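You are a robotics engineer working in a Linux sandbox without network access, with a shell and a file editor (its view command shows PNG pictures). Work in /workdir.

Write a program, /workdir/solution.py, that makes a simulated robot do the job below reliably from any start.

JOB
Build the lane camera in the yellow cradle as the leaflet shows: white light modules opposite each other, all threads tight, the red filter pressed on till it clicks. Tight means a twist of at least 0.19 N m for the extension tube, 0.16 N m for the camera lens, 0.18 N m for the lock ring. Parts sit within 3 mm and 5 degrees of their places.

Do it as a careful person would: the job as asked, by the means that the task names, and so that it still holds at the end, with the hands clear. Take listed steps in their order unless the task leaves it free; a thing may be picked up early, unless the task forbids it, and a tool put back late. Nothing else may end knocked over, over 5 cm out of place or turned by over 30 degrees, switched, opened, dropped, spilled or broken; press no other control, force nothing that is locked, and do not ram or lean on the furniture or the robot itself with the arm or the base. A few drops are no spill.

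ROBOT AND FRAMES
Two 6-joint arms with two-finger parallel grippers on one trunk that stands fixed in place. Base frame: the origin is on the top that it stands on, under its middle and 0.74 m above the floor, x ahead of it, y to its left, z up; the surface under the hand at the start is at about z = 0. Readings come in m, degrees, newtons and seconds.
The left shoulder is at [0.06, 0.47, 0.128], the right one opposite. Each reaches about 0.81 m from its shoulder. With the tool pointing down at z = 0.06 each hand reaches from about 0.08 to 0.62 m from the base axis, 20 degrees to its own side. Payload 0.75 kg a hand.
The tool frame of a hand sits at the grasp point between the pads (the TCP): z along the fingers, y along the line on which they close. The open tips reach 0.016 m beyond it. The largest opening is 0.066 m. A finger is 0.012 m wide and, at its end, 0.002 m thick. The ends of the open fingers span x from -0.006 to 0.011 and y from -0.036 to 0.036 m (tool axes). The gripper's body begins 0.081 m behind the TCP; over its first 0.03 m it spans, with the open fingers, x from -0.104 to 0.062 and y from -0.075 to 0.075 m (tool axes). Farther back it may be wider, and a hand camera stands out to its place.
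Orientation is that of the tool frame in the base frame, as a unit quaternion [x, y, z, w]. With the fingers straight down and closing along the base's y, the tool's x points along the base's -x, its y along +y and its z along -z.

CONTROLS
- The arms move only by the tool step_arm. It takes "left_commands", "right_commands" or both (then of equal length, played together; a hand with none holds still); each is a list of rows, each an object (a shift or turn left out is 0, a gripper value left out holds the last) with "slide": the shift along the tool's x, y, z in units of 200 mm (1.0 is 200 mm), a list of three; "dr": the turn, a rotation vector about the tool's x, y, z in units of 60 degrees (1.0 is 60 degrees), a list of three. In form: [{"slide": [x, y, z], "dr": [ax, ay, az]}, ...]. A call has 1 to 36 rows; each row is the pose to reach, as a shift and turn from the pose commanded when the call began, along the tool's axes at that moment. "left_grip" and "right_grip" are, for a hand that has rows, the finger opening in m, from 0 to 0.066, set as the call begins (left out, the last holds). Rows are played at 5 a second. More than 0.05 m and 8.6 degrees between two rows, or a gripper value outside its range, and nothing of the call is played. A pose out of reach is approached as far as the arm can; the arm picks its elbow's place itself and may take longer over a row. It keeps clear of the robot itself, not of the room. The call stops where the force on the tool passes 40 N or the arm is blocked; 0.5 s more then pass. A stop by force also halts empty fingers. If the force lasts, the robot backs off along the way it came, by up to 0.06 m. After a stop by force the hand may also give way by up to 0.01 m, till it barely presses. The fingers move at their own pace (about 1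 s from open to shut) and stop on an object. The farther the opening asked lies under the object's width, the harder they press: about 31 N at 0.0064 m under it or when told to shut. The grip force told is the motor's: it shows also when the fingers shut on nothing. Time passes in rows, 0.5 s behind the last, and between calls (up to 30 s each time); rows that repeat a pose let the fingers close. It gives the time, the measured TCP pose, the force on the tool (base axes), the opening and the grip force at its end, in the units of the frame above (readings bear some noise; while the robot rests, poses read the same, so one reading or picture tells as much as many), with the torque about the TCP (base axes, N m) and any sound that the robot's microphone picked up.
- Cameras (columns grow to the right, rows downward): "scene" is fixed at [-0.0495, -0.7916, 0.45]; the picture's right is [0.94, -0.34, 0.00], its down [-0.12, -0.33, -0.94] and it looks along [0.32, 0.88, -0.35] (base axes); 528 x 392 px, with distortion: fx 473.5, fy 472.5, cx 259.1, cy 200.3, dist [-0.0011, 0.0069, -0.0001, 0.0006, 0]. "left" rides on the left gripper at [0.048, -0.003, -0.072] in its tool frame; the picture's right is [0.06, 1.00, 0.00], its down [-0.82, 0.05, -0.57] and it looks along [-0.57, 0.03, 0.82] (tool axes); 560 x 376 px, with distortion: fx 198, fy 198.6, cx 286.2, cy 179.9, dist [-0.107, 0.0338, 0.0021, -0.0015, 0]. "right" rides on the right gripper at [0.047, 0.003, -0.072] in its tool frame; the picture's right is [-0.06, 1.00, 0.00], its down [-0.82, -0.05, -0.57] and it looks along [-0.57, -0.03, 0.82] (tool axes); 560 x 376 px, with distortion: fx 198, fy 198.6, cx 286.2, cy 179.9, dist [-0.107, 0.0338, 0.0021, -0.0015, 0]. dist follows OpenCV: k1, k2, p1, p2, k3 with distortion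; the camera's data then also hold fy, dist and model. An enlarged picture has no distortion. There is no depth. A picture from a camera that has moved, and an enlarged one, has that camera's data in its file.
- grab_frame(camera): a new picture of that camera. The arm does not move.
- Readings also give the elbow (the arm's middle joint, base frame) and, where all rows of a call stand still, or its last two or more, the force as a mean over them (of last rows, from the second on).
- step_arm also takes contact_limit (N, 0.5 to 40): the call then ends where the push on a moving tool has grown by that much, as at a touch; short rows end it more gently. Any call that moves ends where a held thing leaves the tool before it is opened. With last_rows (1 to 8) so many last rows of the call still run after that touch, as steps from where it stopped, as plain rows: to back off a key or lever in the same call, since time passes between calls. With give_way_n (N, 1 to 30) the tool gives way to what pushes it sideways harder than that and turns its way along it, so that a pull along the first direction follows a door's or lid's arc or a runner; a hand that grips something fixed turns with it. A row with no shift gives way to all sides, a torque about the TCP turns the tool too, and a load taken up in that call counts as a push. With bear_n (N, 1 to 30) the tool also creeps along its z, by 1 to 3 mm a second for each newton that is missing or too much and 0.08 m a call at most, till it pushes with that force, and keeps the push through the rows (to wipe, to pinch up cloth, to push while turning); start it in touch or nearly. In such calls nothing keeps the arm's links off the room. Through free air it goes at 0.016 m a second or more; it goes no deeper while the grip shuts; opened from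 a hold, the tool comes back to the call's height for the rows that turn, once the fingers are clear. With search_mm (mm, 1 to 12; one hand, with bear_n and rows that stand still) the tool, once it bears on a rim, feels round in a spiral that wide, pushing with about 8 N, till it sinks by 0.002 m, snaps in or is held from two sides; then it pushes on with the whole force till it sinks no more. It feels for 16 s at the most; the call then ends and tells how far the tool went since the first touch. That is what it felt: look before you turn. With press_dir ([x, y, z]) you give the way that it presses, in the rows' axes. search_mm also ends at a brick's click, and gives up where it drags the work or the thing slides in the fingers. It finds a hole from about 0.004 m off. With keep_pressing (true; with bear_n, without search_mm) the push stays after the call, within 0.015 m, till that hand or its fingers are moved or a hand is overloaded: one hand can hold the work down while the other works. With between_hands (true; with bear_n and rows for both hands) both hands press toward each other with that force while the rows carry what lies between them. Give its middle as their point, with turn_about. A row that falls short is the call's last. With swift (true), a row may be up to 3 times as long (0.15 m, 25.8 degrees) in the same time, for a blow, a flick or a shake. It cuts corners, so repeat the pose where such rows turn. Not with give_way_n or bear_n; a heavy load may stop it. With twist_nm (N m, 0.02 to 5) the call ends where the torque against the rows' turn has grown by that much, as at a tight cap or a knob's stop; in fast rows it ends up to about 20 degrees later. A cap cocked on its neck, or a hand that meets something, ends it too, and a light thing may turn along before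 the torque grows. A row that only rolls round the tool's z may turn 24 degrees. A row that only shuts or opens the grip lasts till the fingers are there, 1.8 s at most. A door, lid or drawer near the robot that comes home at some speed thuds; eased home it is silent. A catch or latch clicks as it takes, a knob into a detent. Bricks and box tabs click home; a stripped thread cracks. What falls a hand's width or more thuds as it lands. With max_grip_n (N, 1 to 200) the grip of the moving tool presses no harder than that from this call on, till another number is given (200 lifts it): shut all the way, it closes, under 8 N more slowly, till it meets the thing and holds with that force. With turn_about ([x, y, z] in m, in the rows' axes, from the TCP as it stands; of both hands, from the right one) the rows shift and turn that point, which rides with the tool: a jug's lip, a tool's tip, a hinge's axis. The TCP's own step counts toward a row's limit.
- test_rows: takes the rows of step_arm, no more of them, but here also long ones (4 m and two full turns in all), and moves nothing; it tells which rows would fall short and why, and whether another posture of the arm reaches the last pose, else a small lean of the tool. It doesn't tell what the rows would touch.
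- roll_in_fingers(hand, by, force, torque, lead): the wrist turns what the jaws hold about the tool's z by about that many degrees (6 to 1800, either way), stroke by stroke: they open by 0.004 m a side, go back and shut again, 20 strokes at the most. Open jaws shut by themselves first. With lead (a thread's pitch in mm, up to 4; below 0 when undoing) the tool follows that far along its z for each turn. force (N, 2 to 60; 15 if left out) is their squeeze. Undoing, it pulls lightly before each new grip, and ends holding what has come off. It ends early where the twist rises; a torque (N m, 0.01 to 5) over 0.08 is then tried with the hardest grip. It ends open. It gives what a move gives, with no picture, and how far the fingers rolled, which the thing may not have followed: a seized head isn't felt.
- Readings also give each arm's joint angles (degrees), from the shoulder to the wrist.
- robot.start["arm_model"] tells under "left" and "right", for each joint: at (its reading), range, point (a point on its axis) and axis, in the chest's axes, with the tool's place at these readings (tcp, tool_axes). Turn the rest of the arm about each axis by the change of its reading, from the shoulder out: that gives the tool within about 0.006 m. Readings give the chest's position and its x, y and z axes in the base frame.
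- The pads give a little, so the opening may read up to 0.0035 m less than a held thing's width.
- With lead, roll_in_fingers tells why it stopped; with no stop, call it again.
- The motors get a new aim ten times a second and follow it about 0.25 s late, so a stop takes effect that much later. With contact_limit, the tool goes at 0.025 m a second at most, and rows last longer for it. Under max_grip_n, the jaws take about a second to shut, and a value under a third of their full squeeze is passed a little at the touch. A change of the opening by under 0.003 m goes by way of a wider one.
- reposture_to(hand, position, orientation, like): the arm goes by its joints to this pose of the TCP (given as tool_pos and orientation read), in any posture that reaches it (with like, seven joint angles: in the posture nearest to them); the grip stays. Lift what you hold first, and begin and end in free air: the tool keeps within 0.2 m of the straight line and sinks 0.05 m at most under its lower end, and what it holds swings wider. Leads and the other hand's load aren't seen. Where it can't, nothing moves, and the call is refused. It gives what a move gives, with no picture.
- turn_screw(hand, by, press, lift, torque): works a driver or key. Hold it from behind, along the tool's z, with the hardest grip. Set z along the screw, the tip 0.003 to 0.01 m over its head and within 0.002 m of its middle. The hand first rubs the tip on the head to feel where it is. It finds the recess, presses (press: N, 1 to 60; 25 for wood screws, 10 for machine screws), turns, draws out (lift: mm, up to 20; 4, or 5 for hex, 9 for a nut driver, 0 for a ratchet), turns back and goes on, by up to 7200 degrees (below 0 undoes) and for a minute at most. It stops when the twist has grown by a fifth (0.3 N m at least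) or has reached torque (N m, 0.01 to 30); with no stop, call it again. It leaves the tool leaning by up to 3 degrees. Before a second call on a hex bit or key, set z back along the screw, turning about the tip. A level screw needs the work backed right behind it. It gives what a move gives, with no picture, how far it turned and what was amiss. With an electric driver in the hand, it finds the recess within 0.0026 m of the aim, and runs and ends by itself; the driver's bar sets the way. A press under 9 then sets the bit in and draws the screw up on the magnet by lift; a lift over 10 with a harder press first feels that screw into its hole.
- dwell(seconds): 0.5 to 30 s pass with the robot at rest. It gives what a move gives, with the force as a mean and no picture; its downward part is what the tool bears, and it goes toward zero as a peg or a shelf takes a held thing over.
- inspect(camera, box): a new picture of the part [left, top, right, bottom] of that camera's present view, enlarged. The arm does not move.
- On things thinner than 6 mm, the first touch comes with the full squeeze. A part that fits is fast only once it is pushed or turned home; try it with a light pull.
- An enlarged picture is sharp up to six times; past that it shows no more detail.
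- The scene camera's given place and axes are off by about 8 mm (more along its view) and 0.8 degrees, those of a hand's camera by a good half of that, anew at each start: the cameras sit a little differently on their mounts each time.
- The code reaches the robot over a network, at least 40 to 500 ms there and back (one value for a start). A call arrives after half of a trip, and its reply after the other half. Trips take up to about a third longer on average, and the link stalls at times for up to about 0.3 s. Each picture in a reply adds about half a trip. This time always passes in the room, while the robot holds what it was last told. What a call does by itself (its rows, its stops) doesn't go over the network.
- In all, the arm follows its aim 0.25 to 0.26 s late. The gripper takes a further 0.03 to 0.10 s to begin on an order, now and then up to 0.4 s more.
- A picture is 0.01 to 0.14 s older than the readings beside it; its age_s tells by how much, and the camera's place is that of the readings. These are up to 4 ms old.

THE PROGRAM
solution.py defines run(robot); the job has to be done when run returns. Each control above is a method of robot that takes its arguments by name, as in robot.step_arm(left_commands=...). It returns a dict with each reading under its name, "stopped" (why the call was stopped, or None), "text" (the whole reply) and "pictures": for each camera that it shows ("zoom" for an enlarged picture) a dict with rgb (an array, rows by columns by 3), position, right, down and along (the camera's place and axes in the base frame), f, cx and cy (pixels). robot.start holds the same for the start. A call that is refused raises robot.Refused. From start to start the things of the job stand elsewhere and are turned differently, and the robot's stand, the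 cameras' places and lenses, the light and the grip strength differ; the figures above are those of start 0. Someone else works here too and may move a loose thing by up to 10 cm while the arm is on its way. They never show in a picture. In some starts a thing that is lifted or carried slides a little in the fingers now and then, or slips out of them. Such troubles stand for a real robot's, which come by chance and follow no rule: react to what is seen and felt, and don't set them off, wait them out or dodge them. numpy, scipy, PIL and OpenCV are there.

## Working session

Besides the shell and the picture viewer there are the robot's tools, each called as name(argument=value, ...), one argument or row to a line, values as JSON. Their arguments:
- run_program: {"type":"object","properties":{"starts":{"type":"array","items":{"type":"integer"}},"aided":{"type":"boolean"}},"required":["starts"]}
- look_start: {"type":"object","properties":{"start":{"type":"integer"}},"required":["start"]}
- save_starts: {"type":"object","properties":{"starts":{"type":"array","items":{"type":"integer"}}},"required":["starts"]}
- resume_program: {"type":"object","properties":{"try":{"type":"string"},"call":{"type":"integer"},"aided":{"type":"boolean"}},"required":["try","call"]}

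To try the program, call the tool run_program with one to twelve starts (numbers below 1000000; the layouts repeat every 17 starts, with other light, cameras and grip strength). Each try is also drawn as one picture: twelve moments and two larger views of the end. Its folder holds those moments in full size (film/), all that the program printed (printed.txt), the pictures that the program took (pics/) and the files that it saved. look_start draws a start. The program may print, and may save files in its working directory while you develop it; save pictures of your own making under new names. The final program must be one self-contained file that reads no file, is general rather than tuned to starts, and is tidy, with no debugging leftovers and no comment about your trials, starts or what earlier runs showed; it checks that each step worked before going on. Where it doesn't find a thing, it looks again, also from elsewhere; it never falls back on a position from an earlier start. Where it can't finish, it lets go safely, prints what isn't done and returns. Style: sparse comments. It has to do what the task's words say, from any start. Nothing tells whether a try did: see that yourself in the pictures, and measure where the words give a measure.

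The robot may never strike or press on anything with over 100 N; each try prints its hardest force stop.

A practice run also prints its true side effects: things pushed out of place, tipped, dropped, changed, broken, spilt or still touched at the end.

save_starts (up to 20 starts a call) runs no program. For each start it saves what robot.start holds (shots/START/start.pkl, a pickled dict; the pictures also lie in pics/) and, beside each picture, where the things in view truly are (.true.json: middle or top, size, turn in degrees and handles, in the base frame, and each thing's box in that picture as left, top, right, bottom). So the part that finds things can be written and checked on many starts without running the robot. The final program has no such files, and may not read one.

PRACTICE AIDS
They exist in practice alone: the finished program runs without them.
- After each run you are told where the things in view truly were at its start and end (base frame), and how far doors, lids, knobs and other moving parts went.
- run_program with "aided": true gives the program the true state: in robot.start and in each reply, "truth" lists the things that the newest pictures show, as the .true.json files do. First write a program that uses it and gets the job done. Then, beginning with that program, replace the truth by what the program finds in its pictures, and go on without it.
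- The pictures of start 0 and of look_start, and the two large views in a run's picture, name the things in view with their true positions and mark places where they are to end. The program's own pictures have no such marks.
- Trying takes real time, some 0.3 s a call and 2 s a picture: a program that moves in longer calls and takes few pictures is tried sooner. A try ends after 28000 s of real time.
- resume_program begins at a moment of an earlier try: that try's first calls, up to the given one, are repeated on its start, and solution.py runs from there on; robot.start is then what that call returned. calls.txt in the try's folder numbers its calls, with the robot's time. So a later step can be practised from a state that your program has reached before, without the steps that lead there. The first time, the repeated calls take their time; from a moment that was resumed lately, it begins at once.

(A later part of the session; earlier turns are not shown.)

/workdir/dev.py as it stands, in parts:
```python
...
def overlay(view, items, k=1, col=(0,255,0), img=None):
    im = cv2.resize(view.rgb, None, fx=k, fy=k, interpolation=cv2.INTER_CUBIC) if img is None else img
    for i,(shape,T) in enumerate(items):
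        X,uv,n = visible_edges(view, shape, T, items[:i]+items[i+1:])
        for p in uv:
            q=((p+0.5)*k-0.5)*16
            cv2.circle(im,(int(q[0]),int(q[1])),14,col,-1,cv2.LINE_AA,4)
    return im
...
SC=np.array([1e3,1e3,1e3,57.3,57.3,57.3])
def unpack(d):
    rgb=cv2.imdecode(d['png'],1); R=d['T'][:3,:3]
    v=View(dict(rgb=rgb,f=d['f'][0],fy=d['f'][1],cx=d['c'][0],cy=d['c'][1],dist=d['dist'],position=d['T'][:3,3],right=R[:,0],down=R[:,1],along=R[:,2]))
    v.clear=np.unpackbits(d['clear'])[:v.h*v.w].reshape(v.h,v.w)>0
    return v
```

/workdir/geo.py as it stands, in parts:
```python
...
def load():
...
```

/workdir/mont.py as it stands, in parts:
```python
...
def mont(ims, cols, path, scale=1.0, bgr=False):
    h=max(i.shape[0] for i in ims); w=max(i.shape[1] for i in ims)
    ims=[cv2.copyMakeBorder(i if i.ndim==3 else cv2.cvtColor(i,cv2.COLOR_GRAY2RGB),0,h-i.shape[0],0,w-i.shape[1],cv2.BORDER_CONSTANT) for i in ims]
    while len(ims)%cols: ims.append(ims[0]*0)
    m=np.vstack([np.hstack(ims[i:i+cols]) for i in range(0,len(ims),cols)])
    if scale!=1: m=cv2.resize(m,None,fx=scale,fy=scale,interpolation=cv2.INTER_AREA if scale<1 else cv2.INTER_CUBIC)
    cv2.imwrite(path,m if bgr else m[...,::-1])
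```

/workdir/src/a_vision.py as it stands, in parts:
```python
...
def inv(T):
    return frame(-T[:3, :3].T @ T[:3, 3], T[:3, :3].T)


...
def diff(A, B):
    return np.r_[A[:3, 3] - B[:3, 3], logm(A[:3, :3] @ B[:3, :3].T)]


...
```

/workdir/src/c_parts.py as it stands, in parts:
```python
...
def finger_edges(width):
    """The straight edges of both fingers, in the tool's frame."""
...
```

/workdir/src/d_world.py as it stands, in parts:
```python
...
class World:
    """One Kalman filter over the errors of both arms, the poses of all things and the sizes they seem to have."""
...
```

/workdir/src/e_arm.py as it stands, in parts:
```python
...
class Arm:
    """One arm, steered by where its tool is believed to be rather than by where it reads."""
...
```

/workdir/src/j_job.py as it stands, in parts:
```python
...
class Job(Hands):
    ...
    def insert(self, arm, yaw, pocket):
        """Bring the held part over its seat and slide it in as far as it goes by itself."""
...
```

```bash
cd /workdir && grep -n "FIT_PART" runs/018_start8/log.txt; awk '/FIT_PART cover/,0' runs/018_start8/log.txt | cut -c1-230 | grep -v "settle"
```

```text
33:t=105 c56 FIT_PART body
62:t=157 c82 FIT_PART tube
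114:t=287 c147 FIT_PART lens
166:t=420 c211 FIT_PART housing
195:t=464 c237 FIT_PART white
222:t=507 c265 FIT_PART white
266:t=590 c313 FIT_PART red
293:t=634 c342 FIT_PART red
303:t=652 c352 FIT_PART red
346:t=728 c395 FIT_PART red
389:t=817 c444 FIT_PART red
433:t=901 c491 FIT_PART cover
483:t=998 c543 FIT_PART ring
551:t=1167 c622 FIT_PART filter
t=901 c491 FIT_PART cover
t=901 c491 RELOCATE cover[326.4 -79.4  -0.6] 
t=901 c491 PICK cover[326.4 -79.4  -0.6] right cost0.1 yaw45 pitch0
  look 165 r cover 0.91 [ 0.4  0.8  0.1 -0.1 -0. ]  TRUE [0.328, -0.075] z0.0 yaw-94 tilt0
  look 166 r cover 0.92 [-0.1 -0.5 -0.  -0.1  0. ]  TRUE [0.328, -0.075] z0.0 yaw-94 tilt0
  look 167 r cover 0.91 [-0.2  0.  -0.  -0.   0. ]  TRUE [0.328, -0.075] z0.0 yaw-94 tilt0
    c503 t=928 {'max_grip_n': 200, 'right_grip': 0.0} F=[-0.3, 0.1, 6.1] Tz=-0.01 w=0.046 g=21.3 j6=7.8  
  look 168 r cover 0.87 [ 0.7 -0.1  0.2 -0.1 -0.5]  TRUE [0.325, -0.077] z0.011 yaw-93 tilt1
t=929 c505 SET_DOWN right  
  look 169 r cradle 0.78; cover 0.83; body 0.41 
  look 170 r cover 0.87 [-0.   0.  -0.  -0.   0.1]  TRUE [0.163, -0.041] z0.026 yaw-63 tilt1
    c510 t=939 {'contact_limit': 5} F=[-0.4, -1.6, 0.6] Tz=0.0 w=0.046 g=21.2 j6=-1.0 stopped in row 7 (right hand): the force on the tool changed by as muc 
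  look 171 r cover 0.89 [-0.2 -0.5 -0.7  0.  -0. ]  TRUE [0.162, -0.044] z0.0 yaw-64 tilt0
t=942 c513 PICK cover[161.3 -45.7  -1.5] left cost0.2 yaw285 pitch0
  look 172 l cover 0.91 [ 0.8 -0.5  0.2  0.1 -0.1]  TRUE [0.162, -0.044] z0.0 yaw-64 tilt0
  look 173 l cover 0.91 [-0.   0.  -0.1  0.  -0. ]  TRUE [0.162, -0.044] z0.0 yaw-64 tilt0
  look 174 l cover 0.87 [-0.   0.1 -0.   0.  -0. ]  TRUE [0.162, -0.044] z0.0 yaw-64 tilt0
    c524 t=968 {'max_grip_n': 200, 'left_grip': 0.0} F=[0.7, -0.2, 6.0] Tz=-0.02 w=0.0462 g=21.1 j6=2.0  
  look 175 l cover 0.82 [-0.2  0.   0.1 -0.1 -0.3]  TRUE [0.161, -0.042] z0.01 yaw-64 tilt1
t=970 c526 INSERT left  
  look 176 l housing 0.31; cover 0.80; lens 0.77; white 0.49; white 0.70; red 0.66 
  look 177 l cover 0.79 [ 0.   0.  -0.1 -0.  -0. ]; lens 0.78 [-0.  0. -0.  0.  0.]; housing 0.40; white 0.66; white 0.88; red 0.36; red 0.83  TRUE [0.311, 0.082] z0.189 yaw-48 tilt1
  look 178 l cover 0.79 [-0.  0. -0.  0. -0.]; lens 0.91 [ 0.1 -0.1  0.   0.   0. ]; housing 0.32; white 0.63; white 0.88; red 0.38; red 0.79  TRUE [0.31, 0.079] z0.168 yaw-48 tilt0
  look 179 l cover 0.80 [-0.  0.  0.  0.  0.]; lens 0.91 [-0.  0. -0.  0.  0.]; white 0.67; red 0.32; red 0.78  TRUE [0.31, 0.079] z0.163 yaw-48 tilt0
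    misfit [ 0.3 31.6  0.3]
    c535 t=988 {'contact_limit': 5} F=[2.3, -4.0, 1.5] Tz=0.0 w=0.0462 g=20.4 j6=-4.1  
    misfit [ 0.1 20.4  0.5]
    c536 t=990 {'contact_limit': 7} F=[0.8, -1.8, 5.6] Tz=0.03 w=0.046 g=21.0 j6=-4.4  
    misfit [0.9 0.1 1.1]
    c537 t=992 {'contact_limit': 7} F=[0.6, -0.7, 10.1] Tz=-0.05 w=0.0458 g=20.4 j6=-4.5  
    misfit [1.2 0.  1.8]
    c538 t=993 {'contact_limit': 7} F=[0.1, 0.8, 13.5] Tz=-0.09 w=0.0458 g=20.5 j6=-4.7  
    misfit [ 1.7 -0.5  2.6]
    c539 t=994 {'contact_limit': 7} F=[-0.3, 3.1, 18.2] Tz=-0.1 w=0.0459 g=20.1 j6=-4.7  
  look 180 l cover 0.80 [ 1.   0.  -0.1  0.3  5.5]; lens 0.91 [ 0.1 -0.  -0.   0.  -0. ]; housing 0.40; white 0.62; red 0.38; red 0.67  TRUE [0.311, 0.079] z0.132 yaw-48 tilt0
    misfit [ 0.4 -1.1  2.3]
t=997 c541 CONFIRM left cover[310.8  74.7 131.1] 
    misfit [ 0.4 -1.1  2.3]
  look 181 l cover 0.92 [ 0.   0.9  0.6 -2.1 -1.4]; lens 0.94 [ 0.   0.1 -0.  -0.  -0. ]; housing 0.44; white 0.66; red 0.48; red 0.68  TRUE [0.311, 0.08] z0.132 yaw-48 tilt0
    misfit [ 0.5 -0.4  0.2]
t=998 c543 FIT_PART ring
t=998 c543 PICK ring[305.  207.   -0.1] left cost1.1 yaw60 pitch0
  look 182 l ring 0.79 [ 0.1 -0.3  0.1  0.   0.1]  TRUE [0.302, 0.211] z0.0 yaw-74 tilt0
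  look 183 l ring 0.75 [0.3 0.  0.  0.2 0.1]  TRUE [0.302, 0.211] z0.0 yaw-74 tilt0
  look 184 l ring 0.73 [-0.3 -0.1  0.   0.   0.1]  TRUE [0.302, 0.211] z0.0 yaw-74 tilt0
    c553 t=1016 {'max_grip_n': 200, 'left_grip': 0.0} F=[-0.8, 1.7, 9.2] Tz=0.01 w=0.042 g=20.6 j6=105.5  
  look 185 l ring 0.77 [-0.7  0.1  0.9  0.3 -0.7]  TRUE [0.301, 0.212] z0.016 yaw-74 tilt0
t=1018 c555 INSERT left  
    travel lack 2
  look 186 l cradle 0.88; housing 0.53; cover 0.91; lens 0.84; ring 0.70; white 0.52; red 0.31; red 0.65 
  look 187 l ring 0.78 [-0.   0.  -0.1 -0.  -0.2]; lens 0.95 [-0.1  0.3 -0.   0.   0. ]; housing 0.49; cover 0.95; white 0.74; white 0.34; red 0.31; red 0.70  TRUE [0.31, 0.08] z0.188 yaw166 tilt2
  look 188 l ring 0.77 [-0.6  0.   0.6 -0.  -1.1]; lens 0.92 [ 0.   0.1 -0.   0.   0. ]; housing 0.50; cover 0.94; white 0.65; red 0.31; red 0.70  TRUE [0.311, 0.078] z0.163 yaw166 tilt1
  look 189 l ring 0.77 [-0.   0.   0.1  0.  -0.1]; lens 0.93 [ 0.   0.1 -0.   0.  -0. ]; housing 0.65; cover 0.95; white 0.60; red 0.58; red 0.69  TRUE [0.31, 0.079] z0.162 yaw166 tilt2
    misfit [ 0.4 15.8  0.1]
    c563 t=1036 {'contact_limit': 5} F=[4.1, -4.3, -1.4] Tz=-0.04 w=0.042 g=20.6 j6=-3.4  
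    misfit [0.8 2.8 0.2]
    c564 t=1037 {'contact_limit': 7} F=[2.2, -2.3, 5.0] Tz=-0.02 w=0.042 g=20.8 j6=-3.3  
    misfit [0.6 3.  0.7]
    c565 t=1039 {'contact_limit': 7} F=[1.8, -1.9, 9.8] Tz=0.0 w=0.042 g=21.0 j6=-3.2  
    misfit [0.6 2.8 1.7]
    c566 t=1040 {'contact_limit': 7} F=[-0.9, 0.4, 14.5] Tz=0.02 w=0.042 g=20.7 j6=-3.2  
    misfit [0.9 2.7 2.5]
    c567 t=1041 {'contact_limit': 7} F=[-0.4, -0.2, 16.9] Tz=0.04 w=0.0423 g=21.4 j6=-3.2  
  look 190 l ring 0.61 [ 1.5 -0.1 -2.  -0.1 -6.2]; lens 0.77 [ 0.  0. -0. -0. -0.]; housing 0.34; cover 0.94; white 0.47; red 0.69  TRUE [0.31, 0.079] z0.15 yaw166 tilt0
    misfit [0.3 3.2 9.3]
t=1041 c568 SCREW left ring[310.5  75.2 150.3] 
  look 191 l ring 0.64 [ 0.3  0.1  0.  -0.1 -0.5]; lens 0.60 [ 0.  -0.1  0.  -0.   0. ]; housing 0.33; cover 0.85; white 0.38; red 0.59; red 0.38; red 0.59  TRUE [0.312, 0.08] z0.15 yaw166 tilt1
    misfit [0.3 3.2 9.6]
    c573 t=1050 {'max_grip_n': 15, 'left_grip': 0.0} F=[-1.0, 2.4, 0.2] Tz=0.0 w=0.0457 g=14.1 j6=-3.6  
    c574 t=1054 {'twist_nm': 0.08} F=[0.1, 0.1, 3.3] Tz=0.04 w=0.0458 g=13.9 j6=-149.6  
    c579 t=1064 {'max_grip_n': 15, 'left_grip': 0.0} F=[-1.0, 0.8, 4.8] Tz=-0.02 w=0.0422 g=12.4 j6=150.2  
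    c580 t=1070 {'twist_nm': 0.08} F=[0.5, 0.2, 4.1] Tz=0.02 w=0.0422 g=12.5 j6=-149.8  
    c585 t=1080 {'max_grip_n': 15, 'left_grip': 0.0} F=[-1.4, 2.4, 2.7] Tz=-0.03 w=0.0422 g=12.7 j6=149.8  
    c586 t=1087 {'twist_nm': 0.08} F=[-0.7, 1.2, 1.6] Tz=0.02 w=0.0422 g=12.0 j6=-149.3  
    c591 t=1097 {'max_grip_n': 15, 'left_grip': 0.0} F=[1.0, 0.3, 5.6] Tz=-0.01 w=0.0423 g=13.4 j6=150.7  
    c592 t=1105 {'twist_nm': 0.08} F=[-0.3, 1.2, 0.8] Tz=0.03 w=0.0423 g=13.6 j6=-149.7  
    c597 t=1115 {'max_grip_n': 15, 'left_grip': 0.0} F=[-1.0, 1.7, 4.2] Tz=0.01 w=0.042 g=13.4 j6=149.6  
    c598 t=1120 {'twist_nm': 0.08} F=[0.9, -1.0, 1.8] Tz=-0.23 w=0.0421 g=13.9 j6=-52.5 stopped in row 19 (left hand): the torque grew by the amount asked; th 
    c602 t=1126 {'max_grip_n': 200, 'left_grip': 0.0} F=[-1.4, 2.3, 4.7] Tz=-0.03 w=0.0422 g=20.8 j6=-50.7  
    c603 t=1127 {'twist_nm': 0.243} F=[-0.5, -0.5, -1.0] Tz=-0.02 w=0.0422 g=20.9 j6=-55.3 stopped in row 4 (left hand): the torque grew by the amount asked; the 
    c605 t=1130 {'max_grip_n': 200, 'left_grip': 0.0} F=[-0.8, 1.8, -0.2] Tz=-0.03 w=0.0419 g=21.1 j6=-55.1  
    c606 t=1132 {'twist_nm': 0.243} F=[-0.9, 1.5, 0.7] Tz=-0.07 w=0.0419 g=20.8 j6=-57.1 stopped in row 4 (left hand): the torque grew by the amount asked; the 
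TURNED 1253.627310554155
    c609 t=1136 {'max_grip_n': 200, 'left_grip': 0.0} F=[-0.7, 0.4, 0.6] Tz=-0.01 w=0.0435 g=21.4 j6=43.5  
    c610 t=1142 {'twist_nm': 0.3} F=[0.3, 0.8, 0.6] Tz=-0.06 w=0.0424 g=18.0 j6=16.3 stopped in row 17 (left hand): the torque grew by the amount asked; th 
    c612 t=1145 {'max_grip_n': 200, 'left_grip': 0.0} F=[-0.7, -0.8, -0.1] Tz=0.0 w=0.0419 g=20.8 j6=17.3  
    c613 t=1148 {'twist_nm': 0.36} F=[0.1, 0.3, 0.0] Tz=-0.05 w=0.0419 g=20.7 j6=5.0 stopped in row 10 (left hand): the torque grew by the amount asked; th 
    c615 t=1151 {'max_grip_n': 200, 'left_grip': 0.0} F=[-0.3, -0.4, 1.1] Tz=0.0 w=0.0422 g=21.3 j6=6.1  
    c616 t=1154 {'twist_nm': 0.45} F=[-1.3, 0.3, 0.4] Tz=-0.02 w=0.042 g=21.0 j6=-0.5 stopped in row 6 (left hand): the torque grew by the amount asked; the 
    c618 t=1157 {'max_grip_n': 200, 'left_grip': 0.0} F=[0.0, -1.8, 1.1] Tz=0.01 w=0.0421 g=21.1 j6=0.0  
    c619 t=1164 {'twist_nm': 0.6} F=[-1.8, 5.4, -0.2] Tz=-0.07 w=0.038 g=18.1 j6=-36.2  
t=1165 c620 CONFIRM left ring[310.8  75.3 150.4] 
    misfit [0. 0. 0.]
  look 192 l ring 0.85 [-0.   0.8  0.  -0.  -0.2]; lens 0.97 [-0.1  0.  -0.   0.  -0. ]; housing 0.31; cover 0.97  TRUE [0.31, 0.08] z0.147 yaw113 tilt0
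    misfit [0.7 0.  0.1]
t=1167 c622 FIT_PART filter
t=1167 c622 PICK filter[306.  386.4   0.2] left cost0.3 yaw270 pitch0
  look 193 l filter 0.91 [ 0.4 -0.2  0.1 -0.  -0.1]  TRUE [0.301, 0.391] z0.0 yaw95 tilt0
  look 194 l filter 0.92 [-0.1 -0.1  0.   0.  -0.1]  TRUE [0.301, 0.391] z0.0 yaw95 tilt0
  look 195 l filter 0.92 [ 0.1  0.  -0.   0.1 -0. ]  TRUE [0.301, 0.391] z0.0 yaw95 tilt0
    c631 t=1182 {'max_grip_n': 200, 'left_grip': 0.0} F=[-0.7, -0.3, 3.3] Tz=-0.03 w=0.0306 g=21.0 j6=-71.6  
  look 196 l filter 0.84 [-0.6  0.   0.4  0.7 -0.6]  TRUE [0.3, 0.392] z0.019 yaw96 tilt1
t=1183 c633 INSERT left  
  look 197 l housing 0.46; cover 0.35; lens 0.46; filter 0.79 
  look 198 l filter 0.85 [ 0.1  0.  -0.3  0.2  0.4]; lens 0.34 [ 0. -0.  0.  0. -0.]; housing 0.39; cover 0.38  TRUE [0.31, 0.079] z0.186 yaw125 tilt1
  look 199 l filter 0.83 [ 0.   0.1  0.   0.2 -0. ]; lens 0.00 [-0.4  0.2 -0.  -0.  -0. ]; housing 0.34; cover 0.96; ring 0.68  TRUE [0.313, 0.079] z0.164 yaw126 tilt0
  look 200 l filter 0.85 [-0.  0.  0.  0.  0.]; lens 0.00 [ 0.  0.  0. -0.  0.]; cover 0.96; ring 0.66  TRUE [0.311, 0.079] z0.163 yaw126 tilt1
    misfit [0.4 7.9 0.1]
    c642 t=1201 {'contact_limit': 5} F=[0.4, -2.3, 5.3] Tz=0.03 w=0.0306 g=20.9 j6=-3.3 stopped in row 8 (left hand): the force on the tool changed by as much 
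    misfit [0.7 4.2 0.6]
  look 201 l filter 0.82 [ 0.5 -0.  -0.5 -0.   0.8]; lens 0.00 [-0.  -0.1  0.   0.   0. ]; housing 0.38; cover 0.95; ring 0.73  TRUE [0.31, 0.08] z0.158 yaw126 tilt1
    misfit [1.2 4.1 0.4]
    c644 t=1205 {'bear_n': 4} F=[0.5, -1.3, 5.5] Tz=-0.01 w=0.0306 g=20.8 j6=-3.3  ['heard: snap']
    misfit [1.9 0.8 0.2]
  look 202 l filter 0.85 [-0.  -0.   0.2 -0.1  0.9]; lens 0.00 [-0.1  0.   0.   0.   0. ]; cover 0.95; ring 0.77  TRUE [0.31, 0.08] z0.156 yaw126 tilt0
    misfit [1.4 0.8 1. ]
    c646 t=1209 {'bear_n': 8} F=[0.2, -1.1, 8.3] Tz=-0.04 w=0.0306 g=21.2 j6=-3.3  
    misfit [1.1 0.7 0.2]
  look 203 l filter 0.87 [ 0.1  0.   0.  -0.   0.8]; lens 0.00 [-0. -0.  0.  0.  0.]; housing 0.34; cover 0.95; ring 0.87  TRUE [0.31, 0.079] z0.156 yaw126 tilt0
    misfit [1.3 0.7 1.1]
    c648 t=1213 {'bear_n': 12} F=[1.4, -0.8, 13.1] Tz=-0.03 w=0.0306 g=21.1 j6=-3.3  
    misfit [1.  0.6 0.4]
  look 204 l filter 0.85 [ 0.2 -0.  -0.1  0.1  0.6]; lens 0.00 [-0. -0.  0.  0.  0.]; housing 0.36; cover 0.95; ring 0.86  TRUE [0.31, 0.079] z0.156 yaw126 tilt0
    misfit [1.2 0.6 1.1]
    c650 t=1217 {'bear_n': 16} F=[-1.4, 0.4, 16.5] Tz=-0.03 w=0.0306 g=21.0 j6=-3.3  
    misfit [0.5 0.6 0.3]
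  look 205 l filter 0.84 [ 0.2 -0.  -0.1  0.   0.9]; lens 0.00 [ 0. -0.  0.  0.  0.]; housing 0.36; cover 0.95; ring 0.87  TRUE [0.311, 0.079] z0.156 yaw126 tilt0
    misfit [1.1 0.6 1.1]
    c652 t=1220 {'bear_n': 20} F=[-1.1, 1.3, 20.6] Tz=-0.02 w=0.0306 g=20.9 j6=-3.3  
    misfit [ 0.4 -1.1  0.5]
  look 206 l filter 0.84 [-0.3  0.  -1.  -0.  -0.3]; lens 0.00 [-0. -0.  0.  0.  0.]; housing 0.37; cover 0.95; ring 0.86  TRUE [0.311, 0.079] z0.156 yaw127 tilt1
    misfit [ 0.4 -0.2  0.2]
    c654 t=1224 {'bear_n': 25} F=[-2.7, 2.3, 27.0] Tz=-0.06 w=0.0306 g=20.6 j6=-3.3  
    misfit [ 1.  -1.4  0.5]
  look 207 l filter 0.81 [-0.6  0.1 -0.4 -0.1 -0.9]; lens 0.00 [-0.  -0.1  0.   0.   0. ]; housing 0.36; cover 0.94; ring 0.83  TRUE [0.311, 0.078] z0.156 yaw127 tilt1
    misfit [ 1.  -1.   1.4]
    c656 t=1228 {'bear_n': 30} F=[-2.3, 2.8, 31.8] Tz=-0.07 w=0.0306 g=21.2 j6=-3.3  
    misfit [ 1.5 -0.9  1.9]
  look 208 l filter 0.82 [ 0.6  0.  -0.5 -0.1  1.6]; lens 0.00 [-0.  -0.1  0.   0.   0. ]; housing 0.36; cover 0.95; ring 0.83  TRUE [0.311, 0.078] z0.156 yaw127 tilt1
    misfit [ 0.6 -0.5  0.4]
t=1231 c658 CONFIRM left filter[311.1  74.  155.1] 
    misfit [0. 0. 0.]
  look 209 l filter 0.81 [-0.8  0.6  0.1 -0.2 -0.3]; lens 0.00 [-0.2  0.2 -0.  -0.   0. ]; cover 0.96; ring 0.83  TRUE [0.31, 0.08] z0.156 yaw127 tilt0
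    misfit [0.8 0.1 0.3]
t=1232 c660 FINISH
```

```bash
cd /workdir && for s in 9 8 1 5 16 10; do echo $s $(grep -o "max_grip_n': 200, '[a-z]*_grip': 0.0}.* g=[0-9.]*" runs/018_start$s/log.txt | sed 's/.*w=\([0-9.]*\) g=\([0-9.]*\)/\1:\2/' | head -14); done; awk '/FIT_PART lens/,0' runs/018_start10/log.txt | cut -c1-200 | head -24; echo; awk '/FIT_PART housing/,0' runs/018_start1/log.txt | cut -c1-250 | head -16
```

```text
9 0.0427:33.3 0.0434:33.3 0.0326:32.8 0.033:32.9 0.0326:32.3 0.0408:33.2 0.0408:32.4 0.0407:32.7 0.0452:32.9 0.0183:32.8 0.0181:32.8 0.0181:32.9 0.0186:33.1 0.0185:32.9
8 0.0435:21.0 0.0324:21.3 0.0323:20.7 0.0322:21.5 0.0408:20.7 0.0407:21.3 0.0412:20.8 0.0453:21.3 0.0187:20.7 0.0183:21.1 0.0183:21.0 0.0186:21.6 0.0183:21.1 0.0187:21.1
1 0.0185:28.7 0.0433:29.0 0.0321:29.1 0.0326:29.3 0.0324:28.9 0.0409:28.8 0.0407:28.6 0.0403:28.6 0.0536:28.8
5 0.0184:23.5 0.0304:22.9 0.0437:22.6 0.0326:23.0 0.0322:22.9 0.0323:23.1 0.0413:22.7 0.0405:23.0 0.0406:22.8 0.0441:22.6 0.0185:22.7 0.0185:22.9 0.0187:23.3 0.0187:22.9
16 0.0426:33.3 0.0433:32.3 0.0324:32.4 0.0329:33.4 0.0329:32.6 0.0405:32.7 0.0405:32.8 0.0405:33.1 0.0402:33.2 0.041:33.2 0.0404:32.7 0.0407:33.0 0.0407:33.0
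10 0.0302:32.9 0.0433:32.9 0.0327:32.6 0.0322:32.7 0.0323:33.3 0.0323:33.1 0.0291:32.7 0.0292:33.0 0.029:33.2 0.0292:32.9 0.0288:32.7 0.0288:32.8 0.0289:33.5 0.029:32.8
t=327 c189 FIT_PART lens
t=327 c189 PICK lens[125.  340.2  -0.1] left cost3.0 yaw255 pitch0
  look 67 l lens 0.85 [-1.3 -0.9  0.1 -0.2  0.2]  TRUE [0.123, 0.338] z0.0 yaw-85 tilt0
    settle x1 [-0.2  0.4  1.2 -0.6 -0.2  0.3]
  look 68 l lens 0.89 [ 0.   0.6  0.   0.1 -0. ]  TRUE [0.123, 0.338] z0.0 yaw-85 tilt0
    settle x1 [ -0.7   4.6 -18.    0.4   0.1  -0.7]
  look 69 l lens 0.83 [-0.9 -0.2  0.1  0.   0.1]  TRUE [0.123, 0.338] z0.0 yaw-85 tilt0
    settle x4 [ -0.5   4.2 -24.9   0.5   0.   -0.6]
    c201 t=343 {'max_grip_n': 200, 'left_grip': 0.0} F=[0.0, -0.6, 2.1] Tz=-0.03 w=0.0291 g=32.7 j6=-43.3  
!!!! pick Retry('the fingers did not close on the camera lens')
t=344 c202 FIT_PART lens
t=344 c202 PICK lens[122.8 339.8   0.1] left cost2.8 yaw255 pitch0
  look 70 l lens 0.86 [ 0.8 -1.   0.  -0.2  0.1]  TRUE [0.123, 0.338] z0.0 yaw-85 tilt0
    settle x1 [ 0.6  0.4 -1.3 -0.2  0.   0.2]
  look 71 l lens 0.86 [-0.2  0.3  0.  -0.   0. ]  TRUE [0.123, 0.338] z0.0 yaw-85 tilt0
    settle x1 [ -0.4   3.8 -18.3   0.5  -0.2   0.1]
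  look 72 l lens 0.86 [-0.1  0.4  0.1  0.1 -0. ]  TRUE [0.123, 0.338] z0.0 yaw-85 tilt0
    settle x4 [ -0.    4.  -25.6   0.2  -0.3   0.1]
    c215 t=356 {'max_grip_n': 200, 'left_grip': 0.0} F=[-1.3, 0.7, 7.8] Tz=0.03 w=0.0292 g=33.0 j6=-43.7  
!!!! pick Retry('the fingers did not close on the camera lens')
t=359 c216 FIT_PART lens
t=359 c216 PICK lens[123.3 339.4   0.2] left cost2.7 yaw255 pitch0
  look 73 l lens 0.83 [ 0.8 -1.   0.  -0.2 -0. ]  TRUE [0.124, 0.338] z0.0 yaw-85 tilt0
    settle x1 [-0.   0.7  0.2 -0.3 -0.3  0.2]

t=412 c231 FIT_PART housing
t=412 c231 PICK housing[  87.5 -152.2   -0.3] right cost0.0 yaw90 pitch0
  look 75 r housing 0.82 [ 0.2  6.4  0.1  0.1 -0.1]  TRUE [0.091, -0.152] z0.0 yaw83 tilt0
    settle x1 [-1.2  0.1 -0.7 -0.2  0.1  0.3]
  look 76 r housing 0.79 [ 0.1  0.5  0.   0.1 -0.1]  TRUE [0.091, -0.152] z0.0 yaw83 tilt0
    settle x1 [ 0.2 -0.2  0.4  0.   0.5 -0. ]
  look 77 r housing 0.80 [-0.1 -0.  -0.   0.  -0.1]  TRUE [0.091, -0.152] z0.0 yaw83 tilt0
    c244 t=435 {} F=[-1.3, 0.3, 1.2] Tz=0.02 w=0.0573 g=0.1 j6=-5.6 stopped in row 4 (right hand): the force on the tool passed its limit  
!!!! pick Retry('stopped in row 4 (right hand): the force on the tool passed its limit at 47 N (the readings are from after the stop); the commanded pose is now the measured one')
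t=435 c244 FIT_PART housing
t=435 c244 PICK housing[  87.7 -145.3   -0.2] right cost0.0 yaw90 pitch0
  look 78 r housing 0.83 [-0.1 -0.5  0.1  0.1 -0. ]  TRUE [0.091, -0.152] z0.0 yaw83 tilt0
    settle x1 [-0.9  0.7  0.1 -0.1  0.2  0.4]
  look 79 r housing 0.79 [-0.1  0.4  0.   0.  -0.1]  TRUE [0.091, -0.152] z0.0 yaw83 tilt0
    settle x1 [-0.4 -0.7  0.4 -0.2 -0.1  0.2]
  look 80 r housing 0.80 [ 0.2  0.  -0.1  0.  -0. ]  TRUE [0.091, -0.152] z0.0 yaw83 tilt0
```

```bash
cd /workdir && cat mont.py | head -20; ls runs/018_start1/film | head -20; grep -n "244\|243\|242" runs/018_start1/calls.txt | head -5 | cut -c1-400
```

```text
import numpy as np, cv2
def mont(ims, cols, path, scale=1.0, bgr=False):
    h=max(i.shape[0] for i in ims); w=max(i.shape[1] for i in ims)
    ims=[cv2.copyMakeBorder(i if i.ndim==3 else cv2.cvtColor(i,cv2.COLOR_GRAY2RGB),0,h-i.shape[0],0,w-i.shape[1],cv2.BORDER_CONSTANT) for i in ims]
    while len(ims)%cols: ims.append(ims[0]*0)
    m=np.vstack([np.hstack(ims[i:i+cols]) for i in range(0,len(ims),cols)])
    if scale!=1: m=cv2.resize(m,None,fx=scale,fy=scale,interpolation=cv2.INTER_AREA if scale<1 else cv2.INTER_CUBIC)
    cv2.imwrite(path,m if bgr else m[...,::-1])
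00_0s.png
01_24s.png
02_48s.png
03_73s.png
04_100s.png
05_137s.png
06_172s.png
07_215s.png
08_282s.png
09_353s.png
10_441s.png
11_546s.png
242:242 431.9 s step_arm
243:243 433.2 s step_arm
244:244 434.9 s step_arm
```

View /workdir/runs/018_start1/film.png

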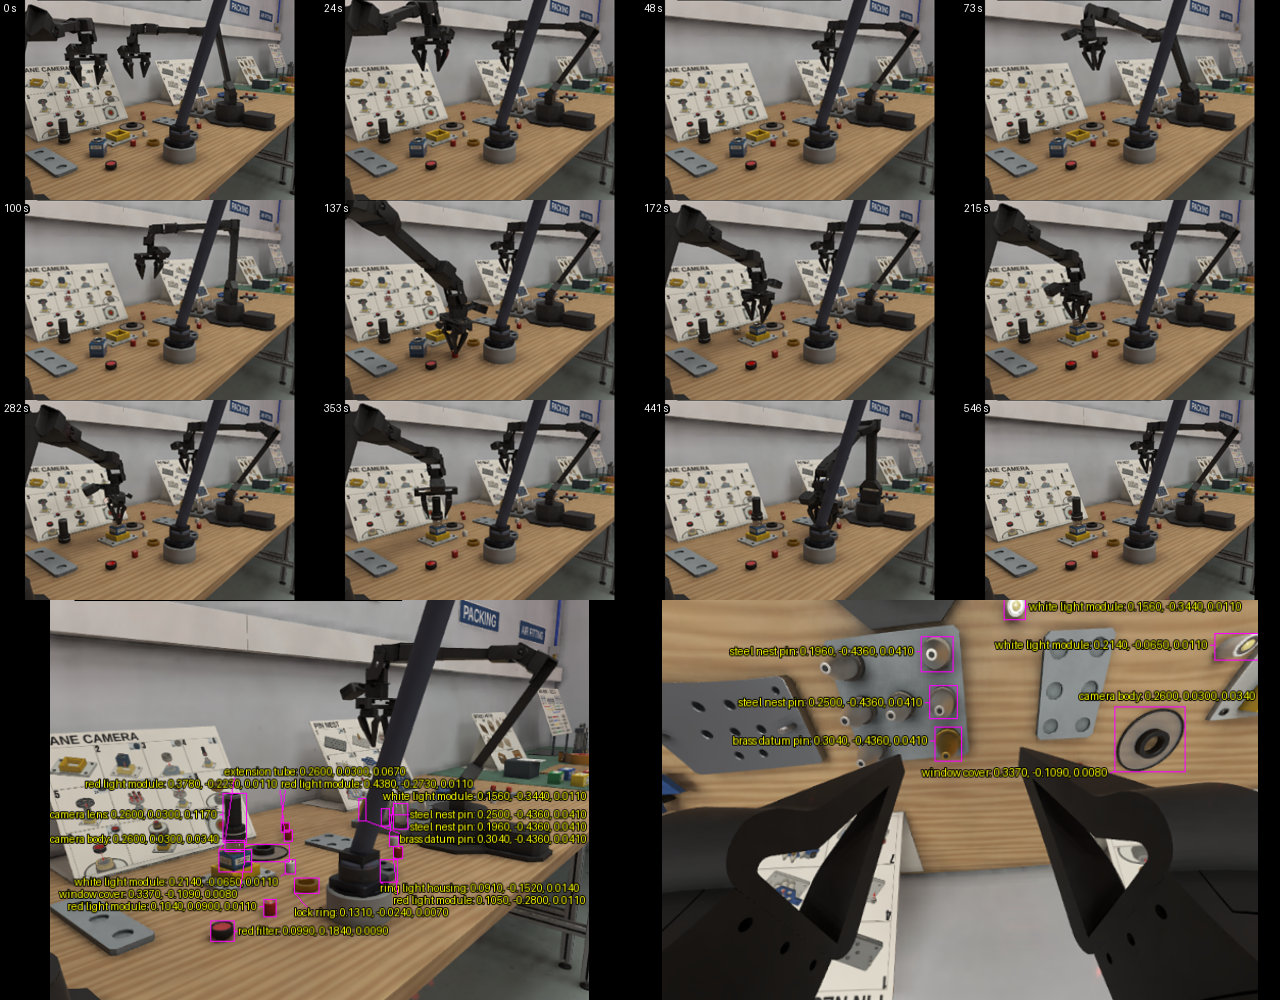

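```bash
cd /workdir && awk '/FIT_PART housing/,0' runs/018_start1/log.txt | cut -c1-170 | grep -v "!!!!\|FIT_PART" | sed -n '8,50p'; python3 - <<'E'
import cv2,sys
sys.path.insert(0,'.')
from mont import mont
mont([cv2.imread(f'runs/018_start1/v{n:03d}.jpg') for n in (77,80,83)]+[cv2.resize(cv2.imread('runs/018_start1/film/10_441s.png'),(560,376))],2,'tmp/a.png',bgr=True)
E
```

```text
t=435 c244 PICK housing[  87.7 -145.3   -0.2] right cost0.0 yaw90 pitch0
  look 78 r housing 0.83 [-0.1 -0.5  0.1  0.1 -0. ]  TRUE [0.091, -0.152] z0.0 yaw83 tilt0
    settle x1 [-0.9  0.7  0.1 -0.1  0.2  0.4]
  look 79 r housing 0.79 [-0.1  0.4  0.   0.  -0.1]  TRUE [0.091, -0.152] z0.0 yaw83 tilt0
    settle x1 [-0.4 -0.7  0.4 -0.2 -0.1  0.2]
  look 80 r housing 0.80 [ 0.2  0.  -0.1  0.  -0. ]  TRUE [0.091, -0.152] z0.0 yaw83 tilt0
    c256 t=449 {} F=[-0.8, -0.4, 2.4] Tz=-0.02 w=0.0574 g=0.2 j6=-4.9 stopped in row 4 (right hand): the force on the tool passed its limit  
t=449 c256 PICK housing[  87.8 -145.4   -0.2] right cost0.0 yaw90 pitch0
  look 81 r housing 0.83 [-0.2 -0.6  0.1  0.   0. ]  TRUE [0.091, -0.152] z0.0 yaw83 tilt0
    settle x1 [-1.7 -0.1  0.  -0.   0.4  0.3]
  look 82 r housing 0.78 [-0.1  0.2 -0.   0.  -0. ]  TRUE [0.091, -0.152] z0.0 yaw83 tilt0
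    settle x1 [-0.   0.2 -0.1  0.1 -0.1  0.1]
  look 83 r housing 0.80 [ 0.2  0.2 -0.  -0.  -0. ]  TRUE [0.091, -0.152] z0.0 yaw83 tilt0
    settle x4 [-0.9 -1.7 -4.1 -0.7  0.  -0.1]
    c269 t=468 {'max_grip_n': 200, 'right_grip': 0.0} F=[1.1, -7.0, 38.1] Tz=-0.11 w=0.0536 g=28.8 j6=-6.6  
    c270 t=469 {'max_grip_n': 200, 'right_grip': 0.057800000000000004} F=[0.5, -2.1, 0.7] Tz=-0.04 w=0.0574 g=0.1 j6=-6.5 stopped in row 1 (right hand): the force on the 
t=469 c270 PICK housing[  87.6 -145.6   -0.2] right cost0.0 yaw90 pitch0
  look 84 r housing 0.82 [ 0.1 -0.6  0.1 -0.  -0. ]  TRUE [0.091, -0.152] z0.0 yaw83 tilt0
    settle x1 [-1.1 -0.4  0.3 -0.2  0.4 -0.1]
  look 85 r housing 0.78 [-0.4  0.2 -0.   0.  -0. ]  TRUE [0.091, -0.152] z0.0 yaw83 tilt0
    settle x1 [-1.   0.  -0.  -0.2  0.2 -0. ]
  look 86 r housing 0.80 [ 0.2  0.4 -0.   0.  -0. ]  TRUE [0.091, -0.152] z0.0 yaw83 tilt0
    c282 t=483 {} F=[0.4, -0.2, 0.3] Tz=0.03 w=0.058 g=0.1 j6=-6.0 stopped in row 4 (right hand): the force on the tool passed its limit  
t=483 c282 PICK housing[  87.5 -145.6   -0.2] right cost0.0 yaw90 pitch0
  look 87 r housing 0.83 [ 0.  -1.   0.1 -0.   0. ]  TRUE [0.091, -0.152] z0.0 yaw83 tilt0
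    settle x1 [-0.6 -1.   0.6 -0.2  0.3  0.2]
  look 88 r housing 0.78 [-0.1  0.5 -0.   0.  -0. ]  TRUE [0.091, -0.152] z0.0 yaw83 tilt0
    settle x1 [-1.2  0.9 -0.5 -0.3  0.3  0.2]
  look 89 r housing 0.79 [ 0.2  0.2 -0.   0.  -0. ]  TRUE [0.091, -0.152] z0.0 yaw83 tilt0
    c294 t=497 {} F=[0.2, 0.4, 1.0] Tz=0.02 w=0.0578 g=0.1 j6=-6.4 stopped in row 4 (right hand): the force on the tool passed its limit  
t=497 c294 PICK housing[  87.7 -145.9   -0.2] right cost0.0 yaw90 pitch0
  look 90 r housing 0.83 [-0.1 -0.6  0.1  0.  -0. ]  TRUE [0.091, -0.152] z0.0 yaw83 tilt0
    settle x1 [-0.3 -0.  -0.1 -0.1 -0.1  0.2]
  look 91 r housing 0.78 [-0.3  0.2 -0.   0.   0. ]  TRUE [0.091, -0.152] z0.0 yaw83 tilt0
    settle x1 [-1.  -1.1 -0.3 -0.2  0.3  0.1]
  look 92 r housing 0.81 [ 0.4  0.3  0.  -0.  -0. ]  TRUE [0.091, -0.152] z0.0 yaw83 tilt0
    c306 t=510 {} F=[-1.2, -0.8, 0.7] Tz=-0.02 w=0.0577 g=0.1 j6=-6.2 stopped in row 4 (right hand): the force on the tool passed its limit  
t=510 c306 PICK housing[  87.7 -146.    -0.1] right cost0.0 yaw90 pitch0
  look 93 r housing 0.82 [-0.2 -0.4  0.   0.   0. ]  TRUE [0.091, -0.152] z0.0 yaw83 tilt0
    settle x1 [-0.8  0.7  0.6 -0.2  0.3  0. ]
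  look 94 r housing 0.78 [-0.1  0.  -0.   0.  -0. ]  TRUE [0.091, -0.152] z0.0 yaw83 tilt0
    settle x1 [-0.3  0.  -0.4 -0.2 -0.2  0.1]
  look 95 r housing 0.80 [ 0.1  0.2 -0.  -0.   0. ]  TRUE [0.091, -0.152] z0.0 yaw83 tilt0
```

View /workdir/tmp/a.png

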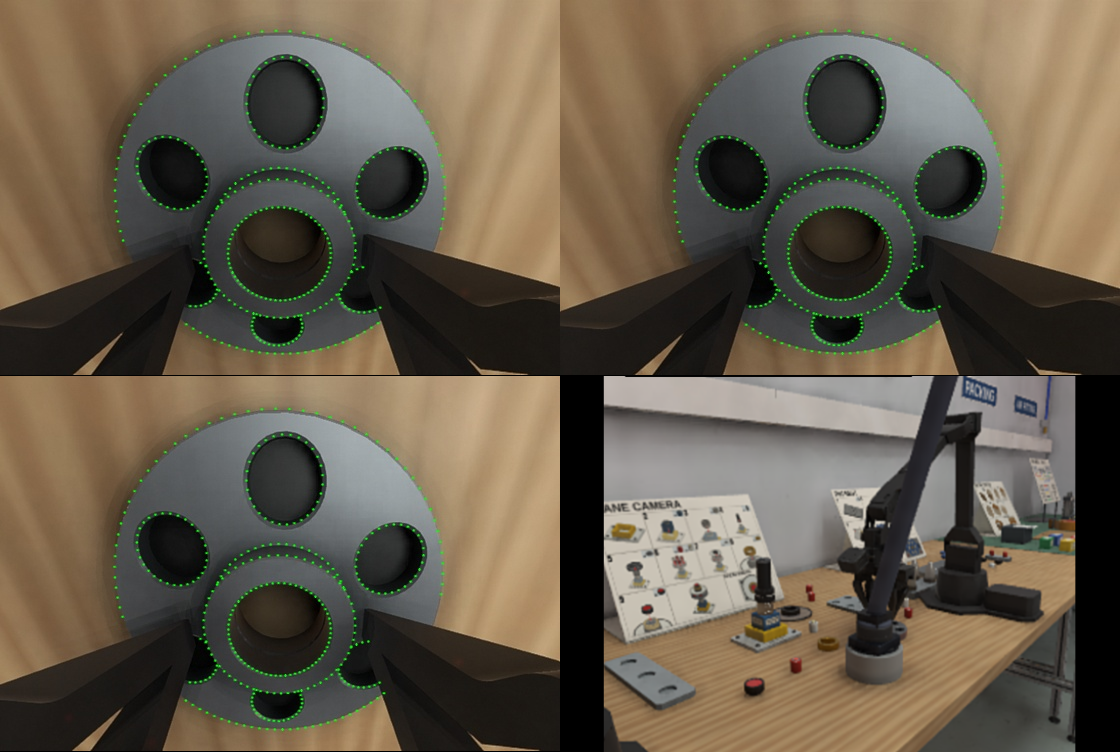

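```bash
cd /workdir && cat dev.py | head -40; ls runs/018_start1/pics | head -30; ls runs/018_start1/pics | wc -l
```

```text
import pickle, glob, json, sys
for f in sorted(glob.glob('/workdir/src/[a-z]_*.py')):
    exec(compile(open(f).read(), f, 'exec'))
from mont import mont
np.set_printoptions(precision=2, suppress=True, linewidth=200)
def overlay(view, items, k=1, col=(0,255,0), img=None):
    im = cv2.resize(view.rgb, None, fx=k, fy=k, interpolation=cv2.INTER_CUBIC) if img is None else img
    for i,(shape,T) in enumerate(items):
        X,uv,n = visible_edges(view, shape, T, items[:i]+items[i+1:])
        for p in uv:
            q=((p+0.5)*k-0.5)*16
            cv2.circle(im,(int(q[0]),int(q[1])),14,col,-1,cv2.LINE_AA,4)
    return im
NAMES={'camera body':'body','extension tube':'tube','camera lens':'lens','ring light housing':'housing','red light module':'red','white light module':'white','window cover':'cover','lock ring':'ring','red filter':'filter'}
def truth_items(things):
    out={}
    for t in things:
        if t['name'] in NAMES and t['tilt']<3:
            out[(NAMES[t['name']],round(t['centre'][0],2),round(t['centre'][1],2))]=frame([*t['centre'][:2],t['foot_top_z'][0]],rotz(np.radians(t['yaw'])))
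    return out
SC=np.array([1e3,1e3,1e3,57.3,57.3,57.3])

def unpack(d):
    rgb=cv2.imdecode(d['png'],1); R=d['T'][:3,:3]
    v=View(dict(rgb=rgb,f=d['f'][0],fy=d['f'][1],cx=d['c'][0],cy=d['c'][1],dist=d['dist'],position=d['T'][:3,3],right=R[:,0],down=R[:,1],along=R[:,2]))
    v.clear=np.unpackbits(d['clear'])[:v.h*v.w].reshape(v.h,v.w)>0
    return v
000_left.json
000_left.png
000_right.json
000_right.png
000_scene.json
000_scene.png
005_zoom.json
005_zoom.png
007_zoom.json
007_zoom.png
009_zoom.json
009_zoom.png
012_left.json
012_left.png
013_zoom.json
013_zoom.png
014_zoom.json
014_zoom.png
015_zoom.json
015_zoom.png
016_zoom.json
016_zoom.png
018_zoom.json
018_zoom.png
019_zoom.json
019_zoom.png
020_zoom.json
020_zoom.png
021_zoom.json
021_zoom.png
214
```

```bash
cd /workdir && cat > tmp/af.py <<'E'
exec(open('dev.py').read())
ims=[]
for s in (1,5,8,9,10,16):
    start,LOG=pickle.load(open(f'runs/018_start{s}/data.pkl','rb'))
    for side in ('left','right'):
        w=World(); a=Arm(type('R',(),{'start':start})(),side,w)
        L=[l for l in LOG if l['what']=='look' and l['side']==side]
        out=[]
        for l in (L[0],L[len(L)//2],L[-1]):
            out.append(diff(inv(l['tool'])@l['view']['T'],a.nominal_mount)*SC)
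        print(s,side,*out)
        if s==1:
            l=[l for l in L if l['view']['f'][0]>300][-1]; v=unpack(l['view']); v.clear[:]=True
            ims.append(overlay(v,[(finger_edges(l['width']),l['tool'])]))
            l=L[0]; v=unpack(l['view']); v.clear[:]=True
            ims.append(overlay(v,[(finger_edges(l['width']),l['tool'])]))
mont(ims,2,'tmp/a.png')
E
python3 tmp/af.py
```

```text
1 left [ 0.79 -4.12  0.98 -0.33  0.21  0.11] [ 0.96 -4.06  1.07 -0.3   0.07  0.13] [ 1.01 -4.08  1.1  -0.3   0.03  0.12]
1 right [-2.19  2.32 -0.35  0.14 -0.14  0.81] [-2.63  1.94 -0.9  -0.09  0.34  0.68] [-2.61  1.93 -0.91 -0.1   0.33  0.68]
5 left [ 6.89  4.41 -4.11  0.3   0.03 -0.33] [ 7.76  4.72 -3.59  0.42 -0.64 -0.22] [ 7.71  4.74 -3.65  0.44 -0.62 -0.22]
5 right [-3.98 -2.73  5.86  0.01  0.14 -0.14] [-3.59 -2.65  6.11  0.03 -0.24 -0.11] [-3.54 -2.55  6.15  0.07 -0.29 -0.07]
8 left [ 3.81 -1.18  2.19 -0.1   0.17  0.02] [ 3.96 -1.35  2.42 -0.16 -0.01 -0.08] [ 3.99 -1.32  2.31 -0.15 -0.   -0.07]
8 right [-5.81  3.13  2.1  -0.47  0.25  0.37] [-5.54  2.91  2.27 -0.64 -0.01  0.33] [-5.56  3.18  2.26 -0.5  -0.01  0.42]
9 left [-4.47 -1.18 10.2  -0.09  0.16  0.05] [-4.24 -1.2  10.37 -0.07 -0.06 -0.02] [-4.22 -1.17 10.41 -0.05 -0.08 -0.  ]
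9 right [-5.31 -4.65  3.48  0.33  0.3  -0.15] [-5.45 -4.53  3.52  0.36  0.37 -0.1 ] [-5.52 -4.47  3.47  0.38  0.43 -0.07]
10 left [ 5.85 -0.61 -1.21 -0.13  0.3   0.15] [ 6.05 -0.68 -1.05 -0.13  0.13  0.07] [ 6.05 -0.66 -1.   -0.11  0.11  0.06]
10 right [ 5.65 -1.99 -1.52 -0.01  0.42  0.25] [ 5.54 -1.79 -1.56  0.08  0.5   0.31] [ 5.62 -1.83 -1.44  0.05  0.41  0.3 ]
16 left [-1.56  1.18  2.78  0.19  0.09 -0.17] [-1.15  1.32  3.36  0.19 -0.4  -0.01] [-1.39  1.37  3.54  0.23 -0.41 -0.05]
16 right [-2.29 -0.8  -2.8  -0.3   0.03 -0.26] [-2.43 -1.37 -2.65 -0.68 -0.01 -0.39] [-2.5  -1.3  -2.58 -0.69 -0.03 -0.34]
```

View /workdir/tmp/a.png

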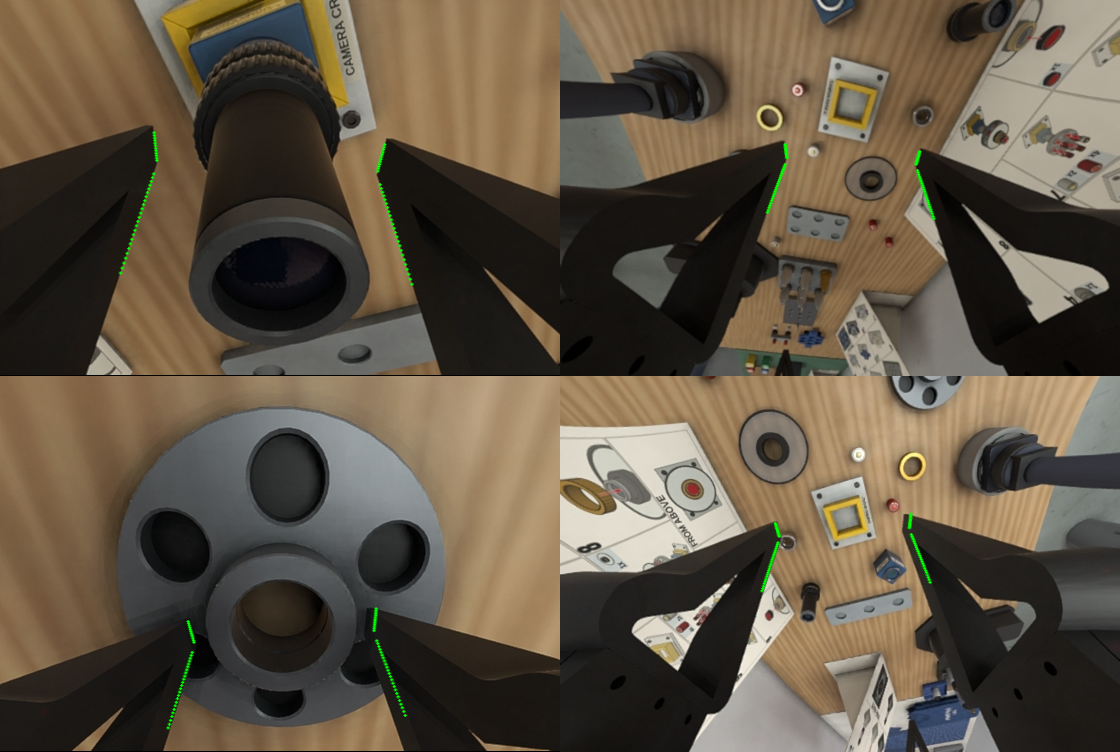

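```bash
cd /workdir && cat runs/018_start1/pics/005_zoom.json; echo; python3 - <<'E'
import json,glob
for f in sorted(glob.glob('runs/018_start1/pics/*_zoom.json')):
    d=json.load(open(f))
    if abs(d['f']-json.load(open('runs/018_start1/pics/005_zoom.json'))['f'])<12: print(f,d['f'],d['cx'],d['cy'],d['position'])
E
```

```text
{"position": [0.2388, 0.0951, 0.3395], "right": [0.9734, 0.229, 0.0027], "down": [0.1868, -0.8003, 0.5697], "along": [0.1326, -0.554, -0.8218], "f": 559.6, "cx": 282.7, "cy": 235.8, "age_s": 0.049}
runs/018_start1/pics/005_zoom.json 559.6 282.7 235.8 [0.2388, 0.0951, 0.3395]
runs/018_start1/pics/007_zoom.json 559.6 282.7 235.8 [0.2386, 0.0955, 0.3407]
runs/018_start1/pics/009_zoom.json 559.6 282.7 235.8 [0.2385, 0.0954, 0.3411]
runs/018_start1/pics/014_zoom.json 567.6 258.7 438.0 [0.2384, 0.096, 0.343]
runs/018_start1/pics/039_zoom.json 566.8 307.5 518.9 [0.2784, 0.3194, 0.3613]
runs/018_start1/pics/059_zoom.json 559.6 282.7 235.8 [0.2388, -0.0948, 0.3376]
runs/018_start1/pics/061_zoom.json 559.6 282.7 235.8 [0.2388, -0.0947, 0.3377]
runs/018_start1/pics/063_zoom.json 559.6 282.7 235.8 [0.2388, -0.0947, 0.3376]
runs/018_start1/pics/200_zoom.json 561.4 270.0 352.2 [0.2382, -0.0152, 0.1766]
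```

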